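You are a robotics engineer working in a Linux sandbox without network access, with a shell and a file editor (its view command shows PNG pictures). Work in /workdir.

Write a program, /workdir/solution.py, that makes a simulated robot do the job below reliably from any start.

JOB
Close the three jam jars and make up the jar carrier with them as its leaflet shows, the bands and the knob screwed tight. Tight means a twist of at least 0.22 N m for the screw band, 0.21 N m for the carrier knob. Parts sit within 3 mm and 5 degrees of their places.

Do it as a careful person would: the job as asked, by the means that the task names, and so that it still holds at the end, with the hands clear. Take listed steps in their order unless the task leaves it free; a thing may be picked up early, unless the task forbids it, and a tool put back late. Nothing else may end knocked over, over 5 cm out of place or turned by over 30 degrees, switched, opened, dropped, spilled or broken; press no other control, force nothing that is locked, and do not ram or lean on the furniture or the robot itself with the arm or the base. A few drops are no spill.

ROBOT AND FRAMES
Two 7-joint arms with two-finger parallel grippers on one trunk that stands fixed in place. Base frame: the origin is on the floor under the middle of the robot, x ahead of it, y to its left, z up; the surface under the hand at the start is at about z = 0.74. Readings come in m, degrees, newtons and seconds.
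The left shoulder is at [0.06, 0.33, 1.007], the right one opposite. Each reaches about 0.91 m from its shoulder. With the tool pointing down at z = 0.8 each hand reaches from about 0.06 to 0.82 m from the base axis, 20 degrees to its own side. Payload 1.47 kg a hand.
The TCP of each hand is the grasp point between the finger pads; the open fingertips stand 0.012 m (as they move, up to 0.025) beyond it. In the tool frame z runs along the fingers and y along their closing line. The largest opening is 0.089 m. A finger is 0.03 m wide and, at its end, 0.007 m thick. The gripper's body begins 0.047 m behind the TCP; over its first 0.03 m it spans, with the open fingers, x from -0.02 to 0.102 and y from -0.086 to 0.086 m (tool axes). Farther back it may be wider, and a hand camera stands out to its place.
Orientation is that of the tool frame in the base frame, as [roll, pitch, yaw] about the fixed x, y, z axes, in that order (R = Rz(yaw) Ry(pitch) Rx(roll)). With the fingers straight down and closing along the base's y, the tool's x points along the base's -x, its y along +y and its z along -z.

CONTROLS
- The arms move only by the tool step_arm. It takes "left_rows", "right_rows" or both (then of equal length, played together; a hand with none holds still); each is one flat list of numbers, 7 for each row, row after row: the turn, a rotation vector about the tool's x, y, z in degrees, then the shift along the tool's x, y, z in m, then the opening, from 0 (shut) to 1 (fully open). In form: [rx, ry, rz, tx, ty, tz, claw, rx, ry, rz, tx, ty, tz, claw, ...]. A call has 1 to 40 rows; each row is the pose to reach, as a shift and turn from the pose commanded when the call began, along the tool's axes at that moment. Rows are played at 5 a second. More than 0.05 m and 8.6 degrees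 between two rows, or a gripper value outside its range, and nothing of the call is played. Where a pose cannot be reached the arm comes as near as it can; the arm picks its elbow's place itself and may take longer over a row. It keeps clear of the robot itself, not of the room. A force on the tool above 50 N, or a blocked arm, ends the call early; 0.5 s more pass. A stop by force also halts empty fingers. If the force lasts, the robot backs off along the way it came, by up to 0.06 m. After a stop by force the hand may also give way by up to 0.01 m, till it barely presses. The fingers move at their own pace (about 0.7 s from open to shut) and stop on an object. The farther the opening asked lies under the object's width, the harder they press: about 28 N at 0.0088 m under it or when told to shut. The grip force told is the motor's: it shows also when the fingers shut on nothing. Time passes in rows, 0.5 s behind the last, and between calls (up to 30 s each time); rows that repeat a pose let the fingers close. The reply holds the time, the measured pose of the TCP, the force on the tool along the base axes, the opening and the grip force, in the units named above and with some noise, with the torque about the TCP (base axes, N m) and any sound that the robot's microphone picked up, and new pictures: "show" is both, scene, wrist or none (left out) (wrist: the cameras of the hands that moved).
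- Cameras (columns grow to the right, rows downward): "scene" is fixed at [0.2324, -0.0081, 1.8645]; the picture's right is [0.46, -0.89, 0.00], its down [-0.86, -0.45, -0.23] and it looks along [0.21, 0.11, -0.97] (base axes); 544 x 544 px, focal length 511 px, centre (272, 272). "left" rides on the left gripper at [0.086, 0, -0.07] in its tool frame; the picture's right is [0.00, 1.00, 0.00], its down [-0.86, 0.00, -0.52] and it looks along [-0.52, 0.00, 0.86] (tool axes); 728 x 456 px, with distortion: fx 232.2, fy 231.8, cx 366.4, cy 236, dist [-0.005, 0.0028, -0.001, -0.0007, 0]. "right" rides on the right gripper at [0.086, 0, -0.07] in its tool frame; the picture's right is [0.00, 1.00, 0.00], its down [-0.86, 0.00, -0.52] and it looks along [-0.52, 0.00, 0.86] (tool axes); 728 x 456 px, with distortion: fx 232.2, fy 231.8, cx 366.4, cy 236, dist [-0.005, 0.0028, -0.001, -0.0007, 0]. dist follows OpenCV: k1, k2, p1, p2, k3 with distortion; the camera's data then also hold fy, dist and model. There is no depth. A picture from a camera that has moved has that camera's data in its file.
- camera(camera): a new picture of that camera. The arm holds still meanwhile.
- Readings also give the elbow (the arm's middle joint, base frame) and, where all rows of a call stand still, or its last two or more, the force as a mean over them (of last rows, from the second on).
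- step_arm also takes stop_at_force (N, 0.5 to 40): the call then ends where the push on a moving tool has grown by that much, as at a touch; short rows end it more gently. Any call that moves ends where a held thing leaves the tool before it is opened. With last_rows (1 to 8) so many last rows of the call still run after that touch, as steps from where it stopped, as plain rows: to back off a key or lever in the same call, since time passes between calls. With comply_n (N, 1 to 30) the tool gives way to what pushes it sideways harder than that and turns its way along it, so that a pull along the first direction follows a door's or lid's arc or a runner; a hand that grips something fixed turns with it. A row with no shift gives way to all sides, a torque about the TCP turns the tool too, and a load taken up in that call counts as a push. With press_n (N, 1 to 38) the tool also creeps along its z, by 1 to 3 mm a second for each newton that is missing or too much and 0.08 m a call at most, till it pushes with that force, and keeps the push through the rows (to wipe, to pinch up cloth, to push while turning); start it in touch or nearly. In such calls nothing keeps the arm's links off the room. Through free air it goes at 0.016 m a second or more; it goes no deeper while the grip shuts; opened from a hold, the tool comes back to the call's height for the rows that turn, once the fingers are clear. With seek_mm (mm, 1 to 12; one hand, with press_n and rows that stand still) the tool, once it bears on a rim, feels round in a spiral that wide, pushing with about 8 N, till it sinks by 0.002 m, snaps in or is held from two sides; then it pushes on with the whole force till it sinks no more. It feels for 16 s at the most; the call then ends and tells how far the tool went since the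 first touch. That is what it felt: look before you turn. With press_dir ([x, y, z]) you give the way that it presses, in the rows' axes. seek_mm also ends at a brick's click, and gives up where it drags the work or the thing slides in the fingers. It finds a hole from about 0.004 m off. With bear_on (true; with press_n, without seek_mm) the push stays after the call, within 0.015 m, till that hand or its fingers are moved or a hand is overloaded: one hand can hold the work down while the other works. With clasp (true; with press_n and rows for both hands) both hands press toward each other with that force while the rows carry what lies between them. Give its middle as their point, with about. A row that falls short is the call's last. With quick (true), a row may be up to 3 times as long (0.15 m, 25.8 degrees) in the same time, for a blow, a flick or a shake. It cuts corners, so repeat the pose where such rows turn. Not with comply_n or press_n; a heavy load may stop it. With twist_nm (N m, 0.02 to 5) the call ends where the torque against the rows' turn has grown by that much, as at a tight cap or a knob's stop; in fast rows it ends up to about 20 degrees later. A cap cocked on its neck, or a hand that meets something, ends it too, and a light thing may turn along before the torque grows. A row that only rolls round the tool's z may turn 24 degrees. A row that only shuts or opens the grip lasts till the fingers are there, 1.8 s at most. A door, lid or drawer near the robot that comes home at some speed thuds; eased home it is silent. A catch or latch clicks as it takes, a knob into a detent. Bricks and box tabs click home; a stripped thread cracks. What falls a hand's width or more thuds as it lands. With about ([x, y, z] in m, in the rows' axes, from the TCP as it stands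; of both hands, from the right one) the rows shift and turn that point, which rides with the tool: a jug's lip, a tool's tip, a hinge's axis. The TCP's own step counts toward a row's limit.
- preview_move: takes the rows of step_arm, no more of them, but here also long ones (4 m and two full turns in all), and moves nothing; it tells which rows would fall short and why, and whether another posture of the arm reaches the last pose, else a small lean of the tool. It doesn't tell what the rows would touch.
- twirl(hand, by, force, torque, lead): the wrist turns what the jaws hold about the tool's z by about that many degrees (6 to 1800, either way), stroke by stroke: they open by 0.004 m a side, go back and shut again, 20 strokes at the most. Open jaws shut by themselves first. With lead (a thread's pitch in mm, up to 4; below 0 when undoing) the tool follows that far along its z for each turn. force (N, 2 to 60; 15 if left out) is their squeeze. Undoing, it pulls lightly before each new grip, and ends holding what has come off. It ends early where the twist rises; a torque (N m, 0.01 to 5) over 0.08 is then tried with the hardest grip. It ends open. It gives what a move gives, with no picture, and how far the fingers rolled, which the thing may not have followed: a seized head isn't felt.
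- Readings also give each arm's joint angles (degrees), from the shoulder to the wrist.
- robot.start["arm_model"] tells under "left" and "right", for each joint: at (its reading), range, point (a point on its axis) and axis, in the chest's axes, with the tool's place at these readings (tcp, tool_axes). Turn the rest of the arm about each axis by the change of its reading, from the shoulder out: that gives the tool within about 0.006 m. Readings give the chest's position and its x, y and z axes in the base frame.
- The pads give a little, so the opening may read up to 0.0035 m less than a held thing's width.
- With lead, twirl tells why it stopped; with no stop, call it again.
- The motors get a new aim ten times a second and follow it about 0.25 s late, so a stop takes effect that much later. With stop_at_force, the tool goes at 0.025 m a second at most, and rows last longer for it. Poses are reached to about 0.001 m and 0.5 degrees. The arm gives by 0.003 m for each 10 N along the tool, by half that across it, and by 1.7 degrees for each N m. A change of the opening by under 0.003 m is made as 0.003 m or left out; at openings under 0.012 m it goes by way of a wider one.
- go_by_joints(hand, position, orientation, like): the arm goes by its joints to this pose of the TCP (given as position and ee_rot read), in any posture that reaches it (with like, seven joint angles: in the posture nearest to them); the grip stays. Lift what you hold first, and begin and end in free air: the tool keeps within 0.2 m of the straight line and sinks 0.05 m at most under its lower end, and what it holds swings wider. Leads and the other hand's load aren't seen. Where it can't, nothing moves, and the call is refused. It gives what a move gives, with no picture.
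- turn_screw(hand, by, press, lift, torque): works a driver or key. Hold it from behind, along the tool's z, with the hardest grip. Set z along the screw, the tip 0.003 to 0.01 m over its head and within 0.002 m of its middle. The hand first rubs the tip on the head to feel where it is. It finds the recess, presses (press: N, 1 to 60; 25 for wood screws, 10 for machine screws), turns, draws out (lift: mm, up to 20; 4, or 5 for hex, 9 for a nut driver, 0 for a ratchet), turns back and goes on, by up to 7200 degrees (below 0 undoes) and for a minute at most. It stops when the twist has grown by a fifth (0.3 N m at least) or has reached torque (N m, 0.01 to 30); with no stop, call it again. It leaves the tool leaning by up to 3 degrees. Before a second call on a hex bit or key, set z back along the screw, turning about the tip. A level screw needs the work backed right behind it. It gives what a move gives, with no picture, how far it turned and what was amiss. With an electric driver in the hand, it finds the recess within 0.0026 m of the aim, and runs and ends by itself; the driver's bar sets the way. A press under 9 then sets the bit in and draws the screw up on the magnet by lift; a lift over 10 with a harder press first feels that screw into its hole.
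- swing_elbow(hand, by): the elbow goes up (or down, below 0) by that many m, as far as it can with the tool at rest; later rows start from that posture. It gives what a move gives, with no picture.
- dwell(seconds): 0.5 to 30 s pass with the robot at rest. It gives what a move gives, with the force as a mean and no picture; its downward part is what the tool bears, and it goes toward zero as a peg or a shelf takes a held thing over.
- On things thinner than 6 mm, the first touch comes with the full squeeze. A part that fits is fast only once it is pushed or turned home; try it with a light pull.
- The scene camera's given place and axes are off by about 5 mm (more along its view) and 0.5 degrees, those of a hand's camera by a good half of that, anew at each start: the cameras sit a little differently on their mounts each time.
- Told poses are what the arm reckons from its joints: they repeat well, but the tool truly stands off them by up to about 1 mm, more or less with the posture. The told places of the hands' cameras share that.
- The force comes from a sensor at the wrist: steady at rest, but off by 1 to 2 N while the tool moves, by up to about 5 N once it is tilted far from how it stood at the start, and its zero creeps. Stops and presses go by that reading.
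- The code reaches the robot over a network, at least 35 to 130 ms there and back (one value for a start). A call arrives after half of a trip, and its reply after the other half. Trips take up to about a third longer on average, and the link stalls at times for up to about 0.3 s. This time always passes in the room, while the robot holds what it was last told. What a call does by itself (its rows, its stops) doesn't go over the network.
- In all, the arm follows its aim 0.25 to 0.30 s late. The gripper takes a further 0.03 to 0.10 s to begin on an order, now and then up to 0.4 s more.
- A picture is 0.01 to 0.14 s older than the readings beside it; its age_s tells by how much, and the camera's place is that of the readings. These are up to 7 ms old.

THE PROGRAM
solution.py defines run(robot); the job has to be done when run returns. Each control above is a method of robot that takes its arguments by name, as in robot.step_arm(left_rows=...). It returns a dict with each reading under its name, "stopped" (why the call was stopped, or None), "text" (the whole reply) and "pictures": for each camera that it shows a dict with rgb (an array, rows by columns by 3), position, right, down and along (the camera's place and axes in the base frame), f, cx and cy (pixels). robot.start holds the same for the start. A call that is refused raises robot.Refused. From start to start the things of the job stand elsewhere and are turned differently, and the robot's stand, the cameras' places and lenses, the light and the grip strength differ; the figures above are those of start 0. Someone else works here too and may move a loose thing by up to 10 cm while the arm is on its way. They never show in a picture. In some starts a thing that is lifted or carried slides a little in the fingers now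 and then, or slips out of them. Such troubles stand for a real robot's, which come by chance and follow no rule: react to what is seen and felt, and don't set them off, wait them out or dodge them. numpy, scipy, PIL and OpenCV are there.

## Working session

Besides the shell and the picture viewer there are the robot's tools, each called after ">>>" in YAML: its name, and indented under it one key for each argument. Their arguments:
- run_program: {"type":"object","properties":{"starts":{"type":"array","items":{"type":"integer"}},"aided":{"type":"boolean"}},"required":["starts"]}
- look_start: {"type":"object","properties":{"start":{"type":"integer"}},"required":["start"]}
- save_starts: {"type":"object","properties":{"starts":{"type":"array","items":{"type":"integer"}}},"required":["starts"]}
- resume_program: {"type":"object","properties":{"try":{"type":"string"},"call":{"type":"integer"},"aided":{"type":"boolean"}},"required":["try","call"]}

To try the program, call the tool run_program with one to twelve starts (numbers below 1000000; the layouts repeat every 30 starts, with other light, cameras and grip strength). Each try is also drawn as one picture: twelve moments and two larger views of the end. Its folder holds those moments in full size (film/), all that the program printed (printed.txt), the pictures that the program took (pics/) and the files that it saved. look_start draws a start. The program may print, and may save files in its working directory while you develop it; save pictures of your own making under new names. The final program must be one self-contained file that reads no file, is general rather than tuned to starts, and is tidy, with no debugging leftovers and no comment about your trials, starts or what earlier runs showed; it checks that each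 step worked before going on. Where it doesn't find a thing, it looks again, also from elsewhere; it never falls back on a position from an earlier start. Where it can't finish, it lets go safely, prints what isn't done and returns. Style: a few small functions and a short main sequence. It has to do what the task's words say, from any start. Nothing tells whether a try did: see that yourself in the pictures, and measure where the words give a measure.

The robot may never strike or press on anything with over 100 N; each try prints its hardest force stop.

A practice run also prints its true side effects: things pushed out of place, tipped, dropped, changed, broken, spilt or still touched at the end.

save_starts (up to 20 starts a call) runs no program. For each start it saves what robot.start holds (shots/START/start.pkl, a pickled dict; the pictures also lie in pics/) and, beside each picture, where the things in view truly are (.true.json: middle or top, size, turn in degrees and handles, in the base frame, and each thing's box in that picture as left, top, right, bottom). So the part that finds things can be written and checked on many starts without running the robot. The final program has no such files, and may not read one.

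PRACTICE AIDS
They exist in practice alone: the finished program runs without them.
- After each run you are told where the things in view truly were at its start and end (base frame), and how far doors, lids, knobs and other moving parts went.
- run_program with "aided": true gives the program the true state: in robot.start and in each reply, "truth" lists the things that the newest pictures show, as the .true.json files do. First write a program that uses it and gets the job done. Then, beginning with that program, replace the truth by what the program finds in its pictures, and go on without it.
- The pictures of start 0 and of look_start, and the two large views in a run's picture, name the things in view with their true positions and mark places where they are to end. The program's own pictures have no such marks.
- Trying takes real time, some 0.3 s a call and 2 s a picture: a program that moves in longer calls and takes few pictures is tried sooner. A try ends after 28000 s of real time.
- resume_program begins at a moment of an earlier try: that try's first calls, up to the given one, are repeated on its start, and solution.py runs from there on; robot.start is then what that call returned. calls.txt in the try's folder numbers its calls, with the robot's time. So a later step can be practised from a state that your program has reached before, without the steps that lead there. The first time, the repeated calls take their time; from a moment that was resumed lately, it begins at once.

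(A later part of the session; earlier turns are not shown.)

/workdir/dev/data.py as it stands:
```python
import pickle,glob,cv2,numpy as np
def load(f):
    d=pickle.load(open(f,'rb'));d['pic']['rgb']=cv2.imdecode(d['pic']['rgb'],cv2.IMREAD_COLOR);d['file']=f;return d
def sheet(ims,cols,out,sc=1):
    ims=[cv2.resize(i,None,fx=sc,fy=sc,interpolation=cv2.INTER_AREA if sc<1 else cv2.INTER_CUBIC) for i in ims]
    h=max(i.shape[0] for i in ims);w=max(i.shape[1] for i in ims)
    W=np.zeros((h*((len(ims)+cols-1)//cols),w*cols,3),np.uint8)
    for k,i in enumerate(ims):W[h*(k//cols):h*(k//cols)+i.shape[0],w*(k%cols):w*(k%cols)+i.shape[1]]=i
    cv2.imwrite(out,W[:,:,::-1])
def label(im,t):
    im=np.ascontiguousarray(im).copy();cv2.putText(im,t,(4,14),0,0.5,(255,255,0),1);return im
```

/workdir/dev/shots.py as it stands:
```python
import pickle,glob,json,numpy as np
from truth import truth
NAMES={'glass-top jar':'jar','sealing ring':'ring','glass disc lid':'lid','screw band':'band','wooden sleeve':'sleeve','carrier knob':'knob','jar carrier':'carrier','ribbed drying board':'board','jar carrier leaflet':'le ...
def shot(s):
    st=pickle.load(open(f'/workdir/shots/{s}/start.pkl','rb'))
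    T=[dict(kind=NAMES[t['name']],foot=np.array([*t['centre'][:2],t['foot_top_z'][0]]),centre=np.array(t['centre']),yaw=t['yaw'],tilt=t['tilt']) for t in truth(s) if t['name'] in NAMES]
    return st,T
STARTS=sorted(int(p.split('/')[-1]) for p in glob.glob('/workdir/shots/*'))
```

```bash
cd /workdir && cat src/d_plan.py src/e_bench.py
```

```text
def box(xs, ys, zs):
    axes = (np.linspace(a, b, int((b - a) / 0.008) + 2) for a, b in (xs, ys))
    return np.array(list(product(*axes, zs)))


def gripper_points(opening):
    """Points on the underside of the gripper, in the tool's frame."""
    half = opening / 2
    tip = np.interp(opening, [0.022, 0.049, 0.07, FULL_OPENING], [0.025, 0.023, 0.018, 0.012])
    finger = np.r_[box((-0.015, 0.015), (half, half + 0.008), [tip]),
                   box((-0.015, 0.015), (half, half + 0.014), [tip - 0.025]),
                   box((-0.015, 0.015), (half, half + 0.028), [-0.022]),
                   box((-0.018, 0.018), (half, half + 0.045), [-0.036]),
                   box((-0.02, 0.02), (0, half), [-0.047]),
                   box((0.02, 0.102), (0, 0.025), [-0.047]),
                   box((-0.042, 0.042), (0, 0.045), [-0.08, -0.14])]
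    return np.r_[finger, finger * [1, -1, 1]]


def pockets(carrier):
    return [carrier.foot + POCKET_CIRCLE * heading(carrier.yaw + 120 * k) for k in range(3)]


def columns(thing):
    """The upright cylinders (x, y, radius, top) that hold a thing."""
    x, y, z = thing.foot
    if thing.kind == 'carrier':
        return [(x, y, 0.1, z + 0.008), (x, y, 0.008, z + 0.075), (x, y, 0.004, POST_TOP)] + \
               [(*p[:2], 0.034, z + 0.026) for p in pockets(thing)]
    if thing.kind == 'board':
        return [(*(thing.foot + s * heading(thing.yaw))[:2], 0.036, z + 0.014) for s in np.linspace(-0.1, 0.1, 7)]
    return [(x, y, KINDS[thing.kind].radius, z + KINDS[thing.kind].height)]


def room(points, things):
    """How far each point is from the nearest thing, which it has to pass over or beside."""
    leaflets = [t for t in things if t.kind == 'leaflet']
    x, y, radius, top = np.array([c for t in things if t not in leaflets for c in columns(t)]).T
    beside = np.hypot(points[:, :1] - x, points[:, 1:2] - y) - radius
    free = np.maximum(beside, points[:, 2:] - top).min(axis=1)
    for leaflet in leaflets:
        back, side, up = ((points - leaflet.foot) @ turned(UP * leaflet.yaw)).T
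        face = np.maximum(-back, 0.59 * up - 0.81 * back)
        free = np.minimum(free, np.max([face, abs(side) - 0.21, up - 0.265], axis=0))
    return free


def hold_offset(kind, tilt):
    """Where the foot of a part lies in the frame of the tool that has taken it with this tilt."""
    height = KINDS[kind].grip + 0.011 * np.sin(np.radians(tilt))
    return tool_frame(0, tilt).T @ [0, WALL_GRIP * (kind == 'ring'), -height]


def fit_of_turns(hand, kind, foot, tilt, turns, things):
    """For each turn of the hand at a part: the room that the gripper has, or -1 out of reach."""
    points, rooms = gripper_points(KINDS[kind].opening), []
    for turn in turns:
        frame = tool_frame(turn, tilt)
        position = foot - frame @ hold_offset(kind, tilt)
        can = abs(hand.wrist_angle(position, turn)) < 160 and hand.reaches(position + 0.02 * UP, frame)
        rooms.append(room(position + points @ frame.T, things).min() if can else -1)
    return np.array(rooms)


def best_turn(hand, kind, foot, tilt, things, turns=np.arange(-180, 180, 10)):
    """The turn of the hand that suits a part at this place best, and its cost."""
    rooms = fit_of_turns(hand, kind, foot, tilt, turns, things)
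    costs = np.maximum(0.02 - rooms, 0) * 100 + abs(hand.wrist_angle(foot, turns)) / 400
    costs[rooms < 0.002] = np.inf
    return turns[costs.argmin()], costs.min()


def longest_stroke(hand, kind, foot, things, most):
    """The turn at which the longest free clockwise stroke at a part begins, and its length."""
    turns = azimuth(foot - hand.shoulder) + np.arange(155, -156, -5)
    free = fit_of_turns(hand, kind, foot, 0, turns, things) > 0.004
    runs = np.split(np.arange(len(turns)), np.flatnonzero(np.diff(free)) + 1)
    run = max(runs, key=lambda r: len(r) * free[r[0]])
    length = min(5 * (len(run) - 1), most) * free[run[0]]
    return turns[run].mean() + length / 2, length




class Bench:
    """What is known of the things on the table, and the looks that keep it up to date."""

    def __init__(self, robot):
        self.robot = robot
        self.hands = [Hand(robot, 'left'), Hand(robot, 'right')]
        self.views = []
        self.carrier = None
        self.fixtures = []
        self.loose = []
        self.stacks = [[], [], [], []]

    def things(self, without=()):
        every = [self.carrier, *self.fixtures, *self.loose, *sum(self.stacks, [])]
        return [t for t in every if t not in without]

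    def other(self, hand):
        return self.hands[hand is self.hands[0]]

    def seat(self, kind, place):
        return level([*pockets(self.carrier), self.carrier.foot][place], TABLE + KINDS[kind].seat)

    def wanted(self, kind):
        return KINDS[kind].count - sum(t.kind == kind for t in sum(self.stacks, []))

    def survey(self):
        """Finds all things, from further viewpoints too as long as one is missing."""
        self.views = []
        for viewpoints in (((0.38, 0.45), (0.64, 0.36), (0.5, 0.06)), ((0.5, 0.3), (0.34, 0.15), (0.68, 0.1))):
            for hand in self.hands:
                self.other(hand).park()
                hand.opening = FULL_OPENING
                for x, y in viewpoints:
                    hand.travel(np.array([x, y * hand.sign, TABLE + 0.34]), tool_frame(0, 20), TABLE + 0.25)
                    self.views.append(hand.look())
            hand.park()
            self.views.append(View(self.robot.camera(camera='scene')['pictures']['scene']))
            carriers = find(self.views, 'carrier')
            if carriers and self.take_stock(carriers[0]):
                return
        if not carriers:
            raise Trouble('the carrier is nowhere to be seen')

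    def take_stock(self, carrier):
        """Notes the things that the survey shows, and tells whether all are there."""
        if self.carrier is None:
            self.carrier = carrier
            self.fixtures = find(self.views, 'leaflet', yaws=range(-21, 22, 3))[:1]
        elif apart(carrier.foot, self.carrier.foot) > 0.008:
            self.shift_carrier(carrier.foot, self.carrier.yaw)
        boards = find(self.views, 'board', yaws=range(0, 180, 4))[:1]
        self.fixtures = [t for t in self.fixtures if t.kind == 'leaflet'] + boards
        self.loose = [t for t in find(self.views, 'ring', BOARD_TOP) if boards and room(t.foot[None], boards) < 0.001]
        for kind in KINDS:
            others = [self.carrier, *self.fixtures, *self.loose]
            found = [t for t in find(self.views, kind) if room(t.foot[None], others) > 0.004]
            self.loose += found[:max(self.wanted(kind) - sum(t.kind == kind for t in self.loose), 0)]
        return len(self.loose) >= sum(map(self.wanted, KINDS))

    def calibrate(self):
        """Each hand looks at the carrier and the parts round it from four sides, to learn how its camera sits."""
        for hand in self.hands:
            self.other(hand).park()
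            out, views = azimuth(self.carrier.foot - hand.shoulder), []
            back = np.clip(apart(self.carrier.foot, hand.shoulder) - 0.6, 0, 0.09)
            for turn, height in ((-135, 0.2), (-45, 0.27), (45, 0.2), (135, 0.27)):
                position = level(self.carrier.foot - back * heading(out), TABLE + height)
                hand.travel(position, tool_frame(out + turn), TABLE + 0.2)
                views.append(hand.look())
            hand.mount = calibrate(views, [self.carrier, *(t for t in self.loose if t.kind in ('jar', 'ring', 'band'))])
        self.see_carrier(hand, hand.look(), 60)

    def shift_carrier(self, foot, yaw):
        for thing in sum(self.stacks, []):
            thing.foot = foot + turned(UP * (yaw - self.carrier.yaw)) @ (thing.foot - self.carrier.foot)
        self.carrier.foot, self.carrier.yaw = foot, yaw

    def see_carrier(self, hand, view, swing=4):
        """Measures the carrier's place and turn, from higher up if need be."""
        foot = locate(view, 'carrier', self.carrier.foot, 0.01)
        for rise in (0, 0.05, 0.05):
            if foot is None:
                if rise:
                    hand.move(hand.position + rise * UP)
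                    view = hand.look()
                foot, swing = spot(view, 'carrier', self.carrier.foot, 0.13), 60
        if foot is None:
            raise Trouble('the carrier is no longer where it stood')
        self.shift_carrier(foot, self.carrier.yaw)
        edges = [outline(view, stack[-1].kind, stack[-1].foot) if stack else outline(view, 'pocket', pocket)
                 for stack, pocket in zip(self.stacks, pockets(self.carrier))]
        change, _ = fit_edges(view, np.concatenate(edges), foot, [[0, 0, 0, 0, 0, swing]])
        self.shift_carrier(foot, self.carrier.yaw + change[5])

    def see_seat(self, view, kind, place):
        """Where the foot of a part has to go: on the jar or lid that stands there, else on the carrier itself."""
        seat, stack = self.seat(kind, place), self.stacks[place]
        if kind not in ('ring', 'lid', 'band'):
            return seat
        mark, below = {'ring': ('jar', stack[0]), 'lid': ('mouth', stack[0]), 'band': ('lid', stack[-1])}[kind]
        foot = locate(view, mark, level(seat, below.foot[2]), 0.004)
        if foot is None:
            raise Trouble(f'the seat of the {kind} does not show')
        return level(foot, seat[2])

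    def free_spot(self, hands):
        """The bare place on the table with the most room round it that these hands reach."""
        spots = grid(np.arange(0.3, 0.75, 0.01), np.arange(-0.45, 0.45, 0.01), [TABLE])
        spots = spots[[all(0.3 < apart(s, h.shoulder) < 0.68 for h in hands) for s in spots]]
        bare = np.max([view.share('table', spots[:, None] + disc(0, 0.02, 0.045)) for view in self.views], axis=0)
        rooms = np.minimum(room(spots, self.things()), 0.09) - abs(spots[:, 0] - 0.5) / 50
        return spots[(rooms + (bare > 0.97)).argmax()]
```

```bash
cd /workdir && cat src/f_job.py src/z_dev.py dev/lib.py dev/rep.py
```

```text
@dataclass
class Plan:
    cost: float
    hand: Hand
    part: Thing
    tilt: float
    turn: float


class Job(Bench):
    """The steps of the work."""

    def plan(self, kind, goal, below, upright):
        """The best hand, part and way to hold it for bringing a part to the goal, if there is one."""
        plans = []
        for hand, tilt in product(self.hands, [0] if upright else [0, 10, 20, 30, 40]):
            _, put_cost = best_turn(hand, kind, goal, tilt, self.things(below))
            for part in (t for t in self.loose if t.kind == kind and put_cost < np.inf):
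                turn, take_cost = self.take_turn(hand, part, tilt)
                cost = put_cost + take_cost + tilt / 20 + apart(part.foot, hand.shoulder) + apart(goal, hand.shoulder)
                plans.append(Plan(cost, hand, part, tilt, turn))
        return min((p for p in plans if p.cost < np.inf), key=lambda p: p.cost, default=None)

    def take_turn(self, hand, part, tilt):
        boards = [t for t in self.fixtures if t.kind == 'board']
        if part.kind == 'ring' and part.foot[2] > TABLE + BOARD_TOP / 2:
            turns = boards[0].yaw + np.array([-90, 90])
            return best_turn(hand, 'ring', part.foot, tilt, self.things([part, *boards]), turns)
        return best_turn(hand, part.kind, part.foot, tilt, self.things([part]))

    def take(self, plan):
        hand, part, kind = plan.hand, plan.part, KINDS[plan.part.kind]
        frame, offset = tool_frame(plan.turn, plan.tilt), hold_offset(part.kind, plan.tilt)
        self.other(hand).park()
        if abs(hand.joints[2]) > 45:
            hand.park()
        hand.opening = kind.opening
        hand.travel(level(part.foot - frame @ offset, part.foot[2] + kind.height + 0.10), frame, TABLE + 0.21)
        foot = spot(hand.look(), part.kind, part.foot, 0.02)
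        if foot is None:
            raise Trouble(f'the {part.kind} is no longer where it stood')
        part.foot, position = foot, foot - frame @ offset
        hand.settle(level(position, foot[2] + kind.height + 0.04), frame)
        if locate(hand.look(), part.kind, foot, 0.003) is None:
            raise Trouble(f'the {part.kind} is no longer where it stood')
        touch = part.kind == 'ring'
        hand.move(position - 0.002 * touch * UP, frame, stop_at_force=3 if touch else 6)
        if hand.position[2] > position[2] + 0.003:
            raise Trouble(f'the fingers met something over the {part.kind}')
        self.grasp(hand, part, plan.tilt)
        self.loose.remove(part)

    def grasp(self, hand, part, tilt):
        """Shuts the fingers on a standing part, and makes sure by their gap and by sight that they have it."""
        kind = KINDS[part.kind]
        hand.grip(0)
        if abs(hand.width - kind.width) < 0.003:
            x, _, z = hand.frame.T @ (part.foot + kind.height * UP - hand.position)
            lie = np.array([x, hold_offset(part.kind, tilt)[1], z, tilt])
            hand.hold = Hold(part, kind.height, lie, np.zeros(4))
            seen, share = hand.see_hold(hand.look(), 0.002)
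            hand.hold.bias = seen - lie
            if share > 0.3 and np.all(abs(seen - lie) < [0.004, 0.004, 0.004, 8]):
                return
        hand.hold = None
        hand.grip(kind.opening)
        raise Trouble(f'the fingers missed the {part.kind}')

    def bring(self, hand, kind, goal, below):
        """Carries the held thing to where the camera sees past it onto the goal; tells the hand's turn."""
        hold = hand.hold
        grip_foot = goal + (hold.length - KINDS[hold.part.kind].height) * UP
        turn, cost = best_turn(hand, hold.part.kind, grip_foot, hold.lie[3], self.things(below))
        if cost == np.inf:
            raise Trouble(f'this hand cannot bring the {kind} to its place')
        frame, height = tool_frame(turn, hold.lie[3]), POST_TOP + 0.02 + np.linalg.norm(hold.foot())
        hand.travel(level(goal - frame @ hold.foot() - 0.035 * heading(turn), height), frame, height)
        return turn

    def lower(self, hand, goal, turn, entry):
        """Lowers the held thing upright till it bears on something; tells how far over the goal that is."""
        frame = tool_frame(turn, hand.hold.lie[3])
        position = goal - frame @ hand.hold.foot()
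        hand.move(level(position, hand.position[2]), frame)
        hand.settle(position + (entry + 0.006) * UP, frame)
        hand.move(position - 0.005 * UP, frame, stop_at_force=2 if hand.hold.part.kind == 'ring' else 4)
        return hand.position[2] - position[2]

    def put_on(self, hand, kind, place):
        """Puts the held thing on its seat, feeling for the way in where it meets a rim."""
        for _ in range(3):
            expected = self.seat(kind, place)
            turn = self.bring(hand, kind, expected, self.stacks[place])
            view = hand.look()
            hand.review_hold(view)
            self.see_carrier(hand, view)
            if apart(self.seat(kind, place), expected) > 0.01:
                continue
            goal = self.see_seat(view, kind, place)
            short = self.lower(hand, goal, turn, KINDS[kind].entry - KINDS[kind].seat)
            if short > 0.0025 and kind != 'ring':
                short += hand.seek()
            if short < 0.0025:
                return self.leave(hand, goal)
        raise Trouble(f'the {kind} does not go onto its seat')

    def set_down(self, hand, at):
        """Stands the held thing on the table."""
        turn = self.bring(hand, hand.hold.part.kind, at, [])
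        with suppress(Trouble):
            hand.review_hold(hand.look())
        self.lower(hand, at, turn, 0.012)
        self.loose.append(self.leave(hand, at))

    def leave(self, hand, foot):
        """Lets go of the held thing, whose foot is at this place, and draws the hand up off it."""
        part, top = hand.hold.part, foot[2] + hand.hold.length
        part.foot = level(foot, top - KINDS[part.kind].height)
        hand.let_go(part.kind)
        hand.move(level(hand.position, top + 0.075))
        return part

    def check_seated(self, hand, part):
        foot = locate(hand.look(), part.kind, part.foot - RING_DROP * (part.kind == 'ring') * UP, 0.004)
        if foot is None or apart(foot, part.foot) > 0.003:
            raise Trouble(f'the {part.kind} does not sit in its place')
        part.foot = foot

    def fit(self, kind, place):
        """Brings a part of this kind to its place, by way of the table if it has to change hands."""
        for _ in range(7):
            try:
                self.draw_carrier_near()
                plan = self.plan(kind, self.seat(kind, place), self.stacks[place], kind in ('ring', 'band', 'knob'))
                if plan:
                    self.take(plan)
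                    part = self.put_on(plan.hand, kind, place)
                    self.check_seated(plan.hand, part)
                    self.stacks[place].append(part)
                    return plan.hand
                at = self.free_spot(self.hands)
                plan = self.plan(kind, at, [], kind == 'ring')
                if plan is None:
                    raise Trouble(f'no {kind} is within reach')
                self.take(plan)
                self.set_down(plan.hand, at)
            except Trouble as trouble:
                last = trouble
                print('Looking again:', trouble)
                self.empty_hands()
                self.survey()
        raise last

    def empty_hands(self):
        for hand in self.hands:
            if hand.hold:
                with suppress(Trouble):
                    self.set_down(hand, self.free_spot([hand]))

    def draw_carrier_near(self):
        """Draws the carrier by its post till an upright hand reaches all its places."""
        def far(shift, margin):
            places = [*(level(p, TABLE + 0.14) for p in pockets(self.carrier)), level(self.carrier.foot, TABLE + 0.205)]
            return not all(any(h.reaches(p + shift + margin * heading(azimuth(p - h.shoulder)), tool_frame(0))
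                               for h in self.hands) for p in places)

        if not far(0, 0):
            return
        others = [*self.fixtures, *self.loose]
        shifts = [length * heading(way) for length in np.arange(0.01, 0.17, 0.01) for way in range(90, 271, 10)]
        shifts = [s for s in shifts if not far(s, 0.012)
                  and room(self.carrier.foot + np.linspace(0.2, 1, 5)[:, None] * s, others).min() > 0.105]
        if not shifts:
            return
        hand = min(self.hands, key=lambda h: apart(self.carrier.foot, h.shoulder))
        self.other(hand).park()
        position = level(self.carrier.foot, POST_TOP - 0.012)
        frame = hand.leaning(position + 0.06 * UP, tool_frame(azimuth(position - hand.shoulder)))
        hand.opening = 0.04
        hand.travel(position + 0.06 * UP, frame, TABLE + 0.21)
        self.see_carrier(hand, hand.look())
        if apart(self.carrier.foot, position) < 0.01:
            hand.move(level(self.carrier.foot, position[2]), frame, stop_at_force=6)
            hand.grip(0)
            hand.slide(shifts[0], stop_at_force=30)
            hand.grip(0.04)
            self.shift_carrier(level(hand.position, TABLE), self.carrier.yaw)
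            hand.move(hand.position + 0.06 * UP)
            self.see_carrier(hand, hand.look(), 30)

    def close_jar(self, hand, place):
        """Runs the band down in the pocket, then lifts the jar out for the other hand to hold while it is tightened."""
        stack = self.stacks[place]
        band = stack[-1]
        position = level(band.foot, TABLE + 0.111)
        turn, length = longest_stroke(hand, 'band', position - KINDS['band'].grip * UP, self.things(stack), 120)
        hand.move(level(position, hand.position[2]), tool_frame(turn))
        hand.run_on(position, turn, length)
        hand.settle(position - 0.004 * UP, tool_frame(turn - length / 2))
        hand.grip(0)
        hand.hold = Hold(band, CLOSED_JAR, np.array([0, 0, 0.005, 0]), np.zeros(4))
        hand.review_hold(hand.look())
        if hand.position[2] - hand.hold.lie[2] > band.foot[2] + KINDS['band'].height - 0.001:
            print('   HIGH BAND')
        self.stacks[place] = []
        self.tighten_band(hand, self.other(hand))
        self.put_on(hand, 'jar', place)
        self.check_seated(hand, band)
        self.stacks[place] = stack

    def see_height(self, hand, part, travel):
        """Where a part is that has run down its thread by up to this much."""
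        view, foot = hand.look(), part.foot - travel / 2 * UP
        change, _ = fit_edges(view, outline(view, part.kind, foot), foot, [*sideways(0.004), [0, 0, travel / 2, 0, 0, 0]])
        return foot + change[:3]

    def tighten_band(self, hand, holder):
        sideways = np.c_[-UP, [holder.sign, 0, 0], [0, -holder.sign, 0]]
        beside = np.array([0, 0.1 * holder.sign, 0])
        holder.grip(FULL_OPENING)
        holder.swing_to(STATION + 2 * beside - 0.03 * UP, turned([holder.sign * 0.5, 0, 0]) @ sideways, SIDEWAYS_JOINTS)
        hand.travel(STATION, tool_frame(0), TABLE + 0.27)
        hand.review_hold(hand.look())
        hold = hand.hold
        hand.move(STATION, tool_frame(0, hold.lie[3]))
        top = hand.position + hand.frame @ hold.lie[:3]
        holder.slide(top - 0.063 * UP + beside - holder.position)
        holder.slide(top - 0.063 * UP - holder.position, stop_at_force=8)
        holder.grip(0)
        if abs(holder.width - KINDS['jar'].width) > 0.003:
            raise Trouble('the second hand missed the jar')
        hand.let_go('band')
        hand.tighten('band', top + 0.006 * UP, 0, 90, 6, 3)
        hand.move(top + 0.005 * UP, tool_frame(0))
        hand.grip(0)
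        hand.hold = hold
        holder.grip(FULL_OPENING)
        holder.slide(2 * beside + 0.04 * UP)
        holder.park()

    def screw_knob(self, hand):
        knob = self.stacks[3][-1]
        position = level(knob.foot, TABLE + 0.176)
        turn, length = longest_stroke(hand, 'knob', position - KINDS['knob'].grip * UP, self.things(self.stacks[3]), 270)
        hand.move(level(position, hand.position[2]), tool_frame(turn))
        hand.tighten('knob', position, turn, length, 16, 8)
        hand.move(position + 0.05 * UP)
        knob.foot = self.see_height(hand, knob, 0.008)

    def make_up(self):
        self.survey()
        self.calibrate()
        for kind in ('jar', 'ring', 'lid', 'band'):
            supply = np.mean([t.foot for t in self.loose if t.kind == kind] or [self.carrier.foot], axis=0)
            for place in sorted(range(3), key=lambda k: -apart(self.seat(kind, k), supply)):
                hand = self.fit(kind, place)
                if kind == 'band':
                    self.close_jar(hand, place)
        self.fit('sleeve', 3)
        self.screw_knob(self.fit('knob', 3))


def run(robot):
    job = Job(robot)
    try:
        job.make_up()
        print('The carrier is made up; the bands and the knob are tight.')
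    except (Trouble, robot.Refused) as trouble:
        print('Not finished:', trouble)
        job.empty_hands()
    for hand in job.hands:
        hand.park()


# ---------------- development only ----------------
import pickle,builtins,inspect,traceback
NAMES={'glass-top jar':'jar','sealing ring':'ring','glass disc lid':'lid','screw band':'band','wooden sleeve':'sleeve','carrier knob':'knob','jar carrier':'carrier','ribbed drying board':'board','jar carrier leaflet':'leaflet'}
DATA=[];LAST={'T':[]}
LOG=open('log.txt','w',buffering=1)
np.set_printoptions(precision=4,suppress=True,linewidth=200)
def log(*a): builtins.print(*a,file=LOG)
def print(*a): builtins.print(*a);log('   PRINT',*a)
def stack(n=3):
    f=inspect.currentframe().f_back.f_back;o=[]
    while f and len(o)<n:
        if f.f_code.co_name not in('play','w','run','look','<genexpr>'):o.append(f.f_code.co_name)
        f=f.f_back
    return '<'.join(o)
_read=Hand.read
def read(self,r):
    s=_read(self,r)
    ex=' | '.join(l for l in r['text'].split('\n') if not l.startswith(('left_','right_','chest','time_s')) and 'joints allow' not in l and not l.startswith('truth'))[:220] if r['time_s']>0 else ''
    q=r[self.side+'_joint angles']
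    log(f"{r['time_s']:.1f}",self.side[0],stack(),self.position.round(4).tolist(),r[self.side+'_ee_rot'],'F',self.force.tolist(),'T',self.twist,'w',self.width,'q',round(q[2]),round(q[6]),ex)
    return s
Hand.read=read
class Spy:
    def __init__(s,r): s.r=r;s.job=None
    def __getattr__(s,k): return getattr(s.r,k)
    def camera(s,camera):
        r=s.r.camera(camera=camera);pic=dict(r['pictures'][camera])
        T=[dict(kind=NAMES[t['name']],foot=np.array([*t['centre'][:2],t['foot_top_z'][0]]),centre=np.array(t['centre']),yaw=t['yaw'],tilt=t['tilt']) for t in r.get('truth',[]) if t['name'] in NAMES]
        pic['rgb']=cv2.imencode('.png',np.ascontiguousarray(pic['rgb']))[1]
        d=dict(pic=pic,truth=T,tag=stack(2),cam=camera);LAST['T']=T
        for h in LAST['job'].hands:
            if h.side==camera: d.update(position=h.position,frame=h.frame,width=h.width,mount=h.mount,hold=h.hold and dict(kind=h.hold.part.kind,lie=h.hold.lie,bias=h.hold.bias))
        pickle.dump(d,open('d%03d.pkl'%len(DATA),'wb'));log('   PIC',len(DATA),d['tag']);DATA.append(0)
        return r
def nearest(kind,p):
    c=[t for t in LAST['T'] if t['kind']==kind]
    return min(c,key=lambda t:np.linalg.norm(t['foot']-p)) if c else None
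def wrap_(owner,name,after):
    f=owner[name] if isinstance(owner,dict) else getattr(owner,name)
    def w(*a,**k):
        r=f(*a,**k)
        try: after(r,*a,**k)
        except Exception: log('DEVERR',traceback.format_exc())
        return r
    owner.__setitem__(name,w) if isinstance(owner,dict) else setattr(owner,name,w)
def a_fit(r,*a,**k): LAST['share']=r[1]
wrap_(globals(),'fit_edges',a_fit)
def a_loc(r,view,kind,foot,span):
    t=nearest({'mouth':'jar'}.get(kind,kind),foot)
    log('   LOC',kind,stack(3),r,'share %.2f'%LAST['share'],'moved',None if r is None else ((r-foot)[:2]*1000).round(1),'ERR',None if t is None or r is None else ((r-t['foot'])*1000).round(1),t and t['tilt'])
wrap_(globals(),'locate',a_loc)
def a_hold(r,hand,view,span):
    h=hand.hold;top=hand.position+hand.frame@h.lie[:3];t=nearest(h.part.kind,top);tr=None
    if t: tr=((hand.frame.T@(t['centre']-hand.position)+h.frame()[:,2]*KINDS[h.part.kind].height/2-h.lie[:3])*1000).round(1),t['tilt']
    log('   HOLD',h.part.kind,stack(2),span,((r[0]-h.lie)*[1000,1000,1000,1]).round(1),'share %.2f'%r[1],'TRUE',tr)
wrap_(Hand,'see_hold',a_hold)
wrap_(Job,'lower',lambda r,s,hand,*a:log('   SHORT',hand.hold.part.kind,round(r*1000,1)))
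wrap_(Hand,'seek',lambda r,s:log('   SEEK',round(r*1000,1)))
wrap_(Hand,'wring',lambda r,s:log('   TWIST',r))
wrap_(Job,'plan',lambda r,s,kind,goal,*a:log('   PLAN',kind,goal,r and (r.hand.side,r.part.foot,r.tilt,r.turn)))
wrap_(Job,'see_height',lambda r,s,hand,part,tr:log('   HEIGHT',part.kind,r,'share %.2f'%LAST['share'],(nearest(part.kind,r) or {}).get('foot')))
def a_car(r,s,*a):
    t=nearest('carrier',s.carrier.foot);log('   CARRIER',s.carrier.foot,round(s.carrier.yaw,1),'share %.2f'%LAST['share'],t and round((s.carrier.yaw-t['yaw']-30+60)%120-60,1))
wrap_(Bench,'see_carrier',a_car)
wrap_(Bench,'take_stock',lambda r,s,c:log('   STOCK',r,[(t.kind,t.foot.round(3).tolist(),t.yaw) for t in [s.carrier,*s.fixtures,*s.loose]]))
wrap_(globals(),'calibrate',lambda r,*a:log('   MOUNT',(r*[1000,1000,1000,1,1,1]).round(2)))
wrap_(Bench,'__init__',lambda r,s,robot:LAST.update(job=s))
_run=run
def run(robot):
    try: _run(Spy(robot))
    except Exception:
        log(traceback.format_exc());raise
import sys;sys.path.insert(0,'/workdir/dev')
exec(''.join(open(f'/workdir/src/{n}.py').read() for n in('a_head','c_see','c_fit','b_hand','d_plan','e_bench','f_job')))
np.set_printoptions(precision=3,suppress=True,linewidth=200)
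from data import *
from shots import shot,STARTS
def alld(pat='*'):
    return [load(f) for f in sorted(glob.glob(f'/workdir/runs/{pat}/d*.pkl'))]
import sys,re,glob,numpy as np
for r in sorted(sum((glob.glob('/workdir/runs/'+a) for a in sys.argv[1:]),[])):
    L=open(r+'/log.txt').read().split('\n');print('==',r[14:],len(L));tw=[];errs=[];sh=[];t='0'
    for i,l in enumerate(L):
        if l[:1].isdigit():t=l.split()[0]
        show=False
        if l.startswith('   LOC'):
            m=re.search(r'ERR \[ *(\S+) +(\S+)',l)
            if m: errs.append(np.hypot(float(m[1]),float(m[2])));show=errs[-1]>2
            show|=' None share' in l
        elif l.startswith('   HOLD'):
            m=re.search(r'(0\.0\d+) \[([^\]]*)\] share (\S+)',l);v=np.array(m[2].split(),float)
            tr=re.search(r'TRUE \(array\(\[([^\]]*)\]\), (\d+)',l)
            big=tr and (abs(np.array(tr[1].split(','),float))[:2].max()>2 or int(tr[2])>2 or abs(float(tr[1].split(',')[2]))>(3.5 if 'band' in l else 1.5))
            show=big or float(m[3])<0.4 and m[1]!='0.012' or (m[1]=='0.002' and 'grasp' not in l and (abs(v)>[1.5,1.5,3.5 if 'band' in l else 2,2.5]).any()) or 'grasp' in l and (abs(v)>[2,2,2,3]).any()
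        elif l.startswith('   SHORT'): show=abs(float(l.split()[2]))>2.4
        elif l.startswith('   TWIST'): tw.append(float(l.split()[1]))
        elif l.startswith(('   PRINT','   SEEK','   HEIGHT','DEVERR','Traceback')): show=True
        elif 'left the tool' in l or 'heard' in l or 'blocked' in l or 'above 50' in l: print('  ',l[:70],'...',l[l.find(' w '):][:150])
        if show: print('  ',t,re.sub(r' +',' ',l.replace('array',''))[:170])
    print('   twists',tw,'loc err p50/p95',np.percentile(errs or [0],[50,95]).round(1))
```

```bash
cd /workdir && ls runs | tr '\n' ' '; echo; grep -l "left the tool" runs/*/log.txt runs/*/printed.txt 2>/dev/null; grep -h "left the tool" runs/*/log.txt | cut -c1-330; ls runs/020_start31 | grep -v '^d[0-9]' 
```

```text
002_start1 003_start0 004_start0 005_start0 006_start0 007_start0 008_start0 009_start4 010_start4 011_start4 012_start0 013_start0 014_start0 015_start0 016_start31 016_start33 016_start34 016_start35 016_start36 016_start37 019_start35 020_start31 020_start34 020_start36 020_start38 020_start39 020_start40 
runs/016_start31/log.txt
runs/020_start31/log.txt
runs/020_start39/log.txt
runs/012_start0/printed.txt
171.8 r move<travel<put [0.5687, 0.1075, 0.9393] [-179.9, -0.1, 19.9] F [-0.7, 0.2, -0.1] T 0.0 w 0.0 q 39 33 e 1.16 stopped in row 12 (right hand): the held thing left the tool; the commanded pose is now the measured one
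121.1 l move<travel<bring [0.5188, 0.5373, 0.9355] [179.8, 0.0, 20.0] F [-0.3, -0.5, 0.3] T -0.01 w 0.0 q 25 -1 stopped in row 5 (left hand): the held thing left the tool; the commanded pose is now the measured one
279.7 r move<lower<put_on [0.6056, 0.082, 0.9383] [-179.9, 0.0, 40.1] F [0.2, 0.0, -0.7] T -0.01 w 0.0 q 40 8 stopped in row 3 (right hand): the held thing left the tool; the commanded pose is now the measured one
calls.txt
film
film.png
log.txt
pics
printed.txt
solution.py
```

```bash
cd /workdir && python dev/rep.py '020*' 2>&1 | cut -c1-200 | head -230
```

```text
== 020_start31 392
   121.1 l move<travel<bring [0.5188, 0.5373, 0.9355] [179.8, 0.0, 20.0]  ...  w 0.0 q 25 -1 stopped in row 5 (left hand): the held thing left the tool; the commanded pose is now the measured one
   121.1  PRINT Looking again: the jar slipped out of the fingers
   215.1  PRINT Looking again: no jar is within reach
   267.4  PRINT Looking again: no jar is within reach
   334.0  PRINT Looking again: no jar is within reach
   401.5  PRINT Looking again: no jar is within reach
   470.2  PRINT Looking again: no jar is within reach
   539.4  PRINT Looking again: no jar is within reach
   608.2  PRINT Looking again: no jar is within reach
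   676.4  PRINT Not finished: no jar is within reach
   twists [] loc err p50/p95 [0.8 1. ]
== 020_start34 816
   109.5  LOC jar take<fit<make_up None share 0.00 moved None ERR None 0
   109.5  PRINT Looking again: the jar is no longer where it stood
   280.5  HOLD ring review_hold<put_on 0.002 [-0.7 -0.2 0.7 0.8] share 0.68 TRUE (([-0.7, 0.1, 0.5]), 4)
   280.5  HOLD ring review_hold<put_on 0.012 [-0.7 -0.2 0.7 0.8] share 0.68 TRUE (([-0.7, 0.1, 0.5]), 4)
   400.2  HOLD lid review_hold<put_on 0.002 [-2.3 -0. 1. -2.4] share 0.82 TRUE (([-0.8, 0.1, -0. ]), 0)
   427.8  HOLD lid review_hold<put_on 0.002 [-2.1 0.1 0.5 -3.4] share 0.87 TRUE (([ 0. , -0.6, 0. ]), 0)
   537.9  HOLD band review_hold<close_jar 0.002 [-1.7 -0.3 1.4 0.6] share 0.75 TRUE (([-1.6, -0.1, 0.7]), 0)
   579.0  HOLD band review_hold<put_on 0.002 [2.4 0.2 1.6 0.9] share 0.71 TRUE (([ 2. , -0. , 1.2]), 1)
   619.9  SHORT band 4.9
   637.1  SEEK -4.3
   716.7  HOLD band review_hold<close_jar 0.002 [ 0. -0.1 -3.5 1.2] share 0.79 TRUE (([ 0.7, -0.3, -4. ]), 0)
   716.7  HOLD band review_hold<close_jar 0.012 [ 0. -0.1 -3.5 1.3] share 0.79 TRUE (([ 0.7, -0.3, -4. ]), 0)
   816.6  HOLD band review_hold<put_on 0.002 [-0.7 1. -0.7 -6.7] share 0.20 TRUE (([-1.4, -0.3, 8.9]), 1)
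   816.6  HOLD band review_hold<put_on 0.012 [-1.1 -0.1 10.4 0.8] share 0.56 TRUE (([-1.4, -0.3, 8.9]), 1)
   926.8  HOLD band review_hold<close_jar 0.002 [ 0.7 -0.1 -3.1 1.4] share 0.53 TRUE (([ 0. , -0.1, -4.4]), 0)
   926.8  HOLD band review_hold<close_jar 0.012 [ 0.8 -0.1 -3.1 1.4] share 0.55 TRUE (([ 0. , -0.1, -4.4]), 0)
   1039.0  HOLD band review_hold<put_on 0.002 [ 2.8 1.1 -2.9 3.1] share 0.25 TRUE (([-0.6, -0.2, 8.6]), 1)
   1039.0  HOLD band review_hold<put_on 0.012 [-1.6 -0.4 8.9 -0.6] share 0.75 TRUE (([-0.6, -0.2, 8.6]), 1)
   1109.0  SHORT knob 4.1
   1114.5  SEEK -4.8
   1273.6  HEIGHT knob [ 0.6638 -0.011 0.8739] share 0.61 [ 0.663 -0.011 0.875]
   1273.6  PRINT The carrier is made up; the bands and the knob are tight.
   twists [0.41, 0.5, 0.48, 0.46] loc err p50/p95 [0.6 1.4]
== 020_start36 807
   271.5  LOC lid take<fit<make_up [ 0.577 -0.2871 0.74 ] share 0.55 moved [0.8 0.2] ERR [ 2. -0.1 0. ] 0
   280.7  HOLD lid review_hold<put_on 0.002 [-2.3 -0.5 0.3 -2.8] share 0.87 TRUE (([-1.4, -0.7, -0.1]), 0)
   297.7  LOC lid spot<take<fit None share 0.18 moved None ERR None 0
   297.7  PRINT Looking again: the lid is no longer where it stood
   686.2  HOLD band review_hold<put_on 0.002 [-2.8 0.2 -1.1 -4.3] share 0.71 TRUE (([-2.9, 0.2, -2.3]), 2)
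   686.2  HOLD band review_hold<put_on 0.012 [-3.2 0.3 -2. -1.3] share 0.72 TRUE (([-2.9, 0.2, -2.3]), 2)
   748.2  SHORT band 4.2
   765.6  SEEK -6.7
   768.8  PRINT Looking again: the band does not sit in its place
   819.3  PRINT Looking again: no band is within reach
   877.9  PRINT Looking again: no band is within reach
   939.2  PRINT Looking again: no band is within reach
   998.8  PRINT Looking again: no band is within reach
   1059.7  PRINT Looking again: no band is within reach
   1119.6  PRINT Not finished: no band is within reach
   twists [0.43, 0.58] loc err p50/p95 [0.6 1.8]
== 020_start38 898
   268.1  HOLD lid grasp<take 0.002 [ 2.2 0.1 -0.8 2.3] share 0.79 TRUE (([ 0.5, -0.8, 0. ]), 0)
   272.7  HOLD lid review_hold<put_on 0.002 [-2.6 -0.1 0.8 -2.6] share 0.87 TRUE (([-0.2, -0.6, 0.3]), 0)
   295.5  HOLD lid grasp<take 0.002 [ 2.6 -0.3 -1.1 2.1] share 0.82 TRUE (([ 0.3, -0.4, -0. ]), 0)
   303.5  HOLD lid review_hold<put_on 0.002 [-2.7 0.1 0.5 -2.7] share 0.92 TRUE (([ 1.1, 0.5, -0.8]), 0)
   529.9  HOLD band review_hold<put_on 0.002 [-0.6 1.3 -2.6 -5.7] share 0.23 TRUE (([0.5, 0.9, 7. ]), 0)
   529.9  HOLD band review_hold<put_on 0.012 [-0.3 0.1 8.4 1.3] share 0.57 TRUE (([0.5, 0.9, 7. ]), 0)
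   707.7  HOLD band review_hold<put_on 0.002 [-2.3 0.7 6.8 9.9] share 0.29 TRUE (([-0.2, 0.4, 7.2]), 0)
   707.7  HOLD band review_hold<put_on 0.012 [-0.6 0. 7.9 0.7] share 0.77 TRUE (([-0.2, 0.4, 7.2]), 0)
   875.3  HOLD band review_hold<put_on 0.002 [-0.3 0. 3.7 0.4] share 0.72 TRUE (([-0.4, 0. , 3.2]), 0)
   930.3  LOC knob spot<take<fit None share 0.84 moved None ERR None 0
   930.3  PRINT Looking again: the knob is no longer where it stood
   999.5  LOC knob spot<take<fit None share 0.48 moved None ERR None 0
   999.5  PRINT Looking again: the knob is no longer where it stood
   1068.7  LOC knob spot<take<fit None share 0.83 moved None ERR None 0
   1068.7  PRINT Looking again: the knob is no longer where it stood
   1139.3  LOC knob spot<take<fit None share 0.83 moved None ERR None 0
   1139.3  PRINT Looking again: the knob is no longer where it stood
   1379.1  HEIGHT knob [0.5094 0.0828 0.8764] share 0.67 [0.51 0.083 0.875]
   1379.1  PRINT The carrier is made up; the bands and the knob are tight.
   twists [0.42, 0.44, 0.46, 0.43] loc err p50/p95 [0.9 1.2]
== 020_start39 891
   97.0  HOLD jar review_hold<put_on 0.002 [ 0. -0.1 1.5 0. ] share 0.87 TRUE (([-0.4, -0.7, 1.8]), 0)
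   97.0  HOLD jar review_hold<put_on 0.012 [ 0. -0.1 1.5 0. ] share 0.88 TRUE (([-0.4, -0.7, 1.8]), 0)
   115.2  LOC jar take<fit<make_up None share 0.03 moved None ERR None 0
   115.2  PRINT Looking again: the jar is no longer where it stood
   279.7 r move<lower<put_on [0.6056, 0.082, 0.9383] [-179.9, 0.0, 40.1]  ...  w 0.0 q 40 8 stopped in row 3 (right hand): the held thing left the tool; the commanded pose is now the measured one
   279.7  PRINT Looking again: the ring slipped out of the fingers
   328.1  HOLD ring grasp<take 0.002 [-2.3 0.4 0.1 4.5] share 0.53 TRUE (([ 0.4, 0.4, -5. ]), 13)
   332.8  HOLD ring review_hold<put_on 0.002 [-2.7 -0.1 3.8 3.4] share 0.49 TRUE (([ 0.1, 0.4, -4.8]), 13)
   332.8  HOLD ring review_hold<put_on 0.012 [ 3.5 -0. -7.5 9.3] share 0.41 TRUE (([ 0.1, 0.4, -4.8]), 13)
   337.1  SHORT ring -3.5
   357.0  HOLD lid grasp<take 0.002 [-2.3 0. 0.9 -3. ] share 0.87 TRUE (([-0.5, -0.1, -0.1]), 0)
   363.0  HOLD lid review_hold<put_on 0.002 [ 1.5 0.1 -0.2 2.7] share 0.87 TRUE (([-0.1, 0. , 0.3]), 1)
   367.2  SHORT lid 3.8
   384.6  SEEK -2.7
   439.3  HOLD lid review_hold<put_on 0.002 [ 0.9 -0.1 0.8 4.2] share 0.71 TRUE (([ 0.3, -0.1, 0.2]), 0)
   620.3  HOLD band review_hold<put_on 0.002 [-1. 0.2 6.9 -0.1] share 0.73 TRUE (([-1.2, 0.2, 7.1]), 1)
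   620.3  HOLD band review_hold<put_on 0.012 [-1.1 0.3 7. 0. ] share 0.73 TRUE (([-1.2, 0.2, 7.1]), 1)
   979.0  LOC knob spot<take<fit None share 0.80 moved None ERR None 0
   979.0  PRINT Looking again: the knob is no longer where it stood
   1019.9  LOC knob spot<take<fit [ 0.4189 -0.0921 0.74 ] share 0.34 moved [-4.3 6.3] ERR [3.9 0.9 0. ] 0
   1022.8  LOC knob take<fit<make_up None share 0.73 moved None ERR None 0
   1022.8  PRINT Looking again: the knob is no longer where it stood
   1063.4  LOC knob spot<take<fit None share 0.30 moved None ERR None 0
   1063.4  PRINT Looking again: the knob is no longer where it stood
   1104.0  LOC knob spot<take<fit None share 0.84 moved None ERR None 0
   1104.0  PRINT Looking again: the knob is no longer where it stood
   1144.8  LOC knob spot<take<fit None share 0.28 moved None ERR None 0
   1144.8  PRINT Looking again: the knob is no longer where it stood
   1186.9  LOC knob spot<take<fit [ 0.4189 -0.092 0.74 ] share 0.34 moved [-5.1 5.6] ERR [3.9 1. 0. ] 0
   1188.4  LOC knob take<fit<make_up None share 0.78 moved None ERR None 0
   1188.4  PRINT Looking again: the knob is no longer where it stood
   1232.3  LOC knob spot<take<fit None share 0.81 moved None ERR None 0
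   1232.3  PRINT Looking again: the knob is no longer where it stood
   1257.8  PRINT Not finished: the knob is no longer where it stood
   twists [0.41, 0.49, 0.43] loc err p50/p95 [0.6 1.5]
== 020_start40 841
   272.7  HOLD lid grasp<take 0.002 [ 2.1 0.1 -0.9 2.2] share 0.84 TRUE (([ 0.3, 0.3, -0. ]), 0)
   278.0  HOLD lid review_hold<put_on 0.002 [-3. -0.3 1.2 -2.4] share 0.82 TRUE (([-0. , -0.2, -0.4]), 1)
   300.0  HOLD lid grasp<take 0.002 [ 2.1 0.1 -0.5 2.5] share 0.82 TRUE (([ 0.5, -0.1, 0. ]), 0)
   306.8  HOLD lid review_hold<put_on 0.002 [-1.8 -0.1 0.6 -3.2] share 0.97 TRUE (([ 0.2, -0. , 0.2]), 0)
   336.4  HOLD lid review_hold<put_on 0.002 [ 0.9 -0.1 1. 4.4] share 0.76 TRUE (([0.6, 0.2, 0.4]), 0)
   358.2  LOC band take<fit<make_up None share 0.00 moved None ERR None 0
   358.2  PRINT Looking again: the band is no longer where it stood
   583.9  HOLD band review_hold<put_on 0.002 [-0.3 -0.1 4.7 5.9] share 0.36 TRUE (([-1.2, -1.4, 8.8]), 0)
   583.9  HOLD band review_hold<put_on 0.012 [-1.2 -0.2 8.7 0. ] share 0.73 TRUE (([-1.2, -1.4, 8.8]), 0)
   786.9  HOLD band review_hold<put_on 0.002 [-1.6 -0. 5.8 6.3] share 0.27 TRUE (([-2.4, -0.4, 9.1]), 1)
   786.9  HOLD band review_hold<put_on 0.012 [-2.2 -0. 9.6 2.1] share 0.57 TRUE (([-2.4, -0.4, 9.1]), 1)
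   1239.1  HEIGHT knob [0.56 0.0319 0.8768] share 0.66 [0.561 0.032 0.875]
   1239.1  PRINT The carrier is made up; the bands and the knob are tight.
   twists [0.51, 0.46, 0.43, 0.47] loc err p50/p95 [0.7 1.3]
```

```bash
cd /workdir && ls; ls old dev; for r in runs/00[3-9]* runs/01[0-4]*; do echo "== $r $(grep -c . $r/printed.txt) $(grep -o 'press_n=[0-9a-z]*' $r/solution.py | sort | uniq | tr '\n' ' ') $(grep -o 'twirl([^)]*)' $r/solution.py | head -3 | tr '\n' ' ')"; done; ls *.md *.txt 2>/dev/null; ls *.png | head -50
```

```text
build.sh
dev
m_scene.png
old
pics
runs
shots
solution.py
src
start0
stats.py
t.png
t2.png
dev:
c1.py
data.py
e1.py
e2.py
geo.py
ik.py
k1.py
k2.py
kin.py
lib.py
lib0.py
m1.py
mont.py
mounts.pkl
o1.py
reach.py
rep.py
rh.py
s1.py
s2.py
shots.py
truth.py
v1.py
v2.py
v3.py
v4.py
v5.py

old:
solution_aided.py
src_aided
== runs/003_start0 50  
== runs/004_start0 128  twirl(s,**kw) twirl(hand=s.h,**kw) 
== runs/005_start0 34  twirl(s,**kw) twirl(hand=s.h,**kw) 
== runs/006_start0 65  twirl(s,**kw) twirl(hand=s.h,**kw) 
== runs/007_start0 93 press_n=6  twirl(s,**kw) twirl(hand=s.h,**kw) 
== runs/008_start0 140 press_n=f  twirl(s,**kw) twirl(hand=s.h,**kw) twirl(by=720,force=25,torque=0.1,lead=1.25) 
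== runs/009_start4 24  twirl(s,**kw) twirl(hand=s.h,**kw) 
== runs/010_start4 20  twirl(s,**kw) twirl(hand=s.h,**kw) 
== runs/011_start4 21  twirl(s,**kw) twirl(hand=s.h,**kw) 
== runs/012_start0 41 press_n= press_n=38  twirl(s,**kw) twirl(hand=s.h,**kw) 
== runs/013_start0 29  twirl(s,**kw) twirl(hand=s.h,**kw) 
== runs/014_start0 86  twirl(s,**kw) twirl(hand=s.h,**kw) 
m_scene.png
t.png
t2.png
```

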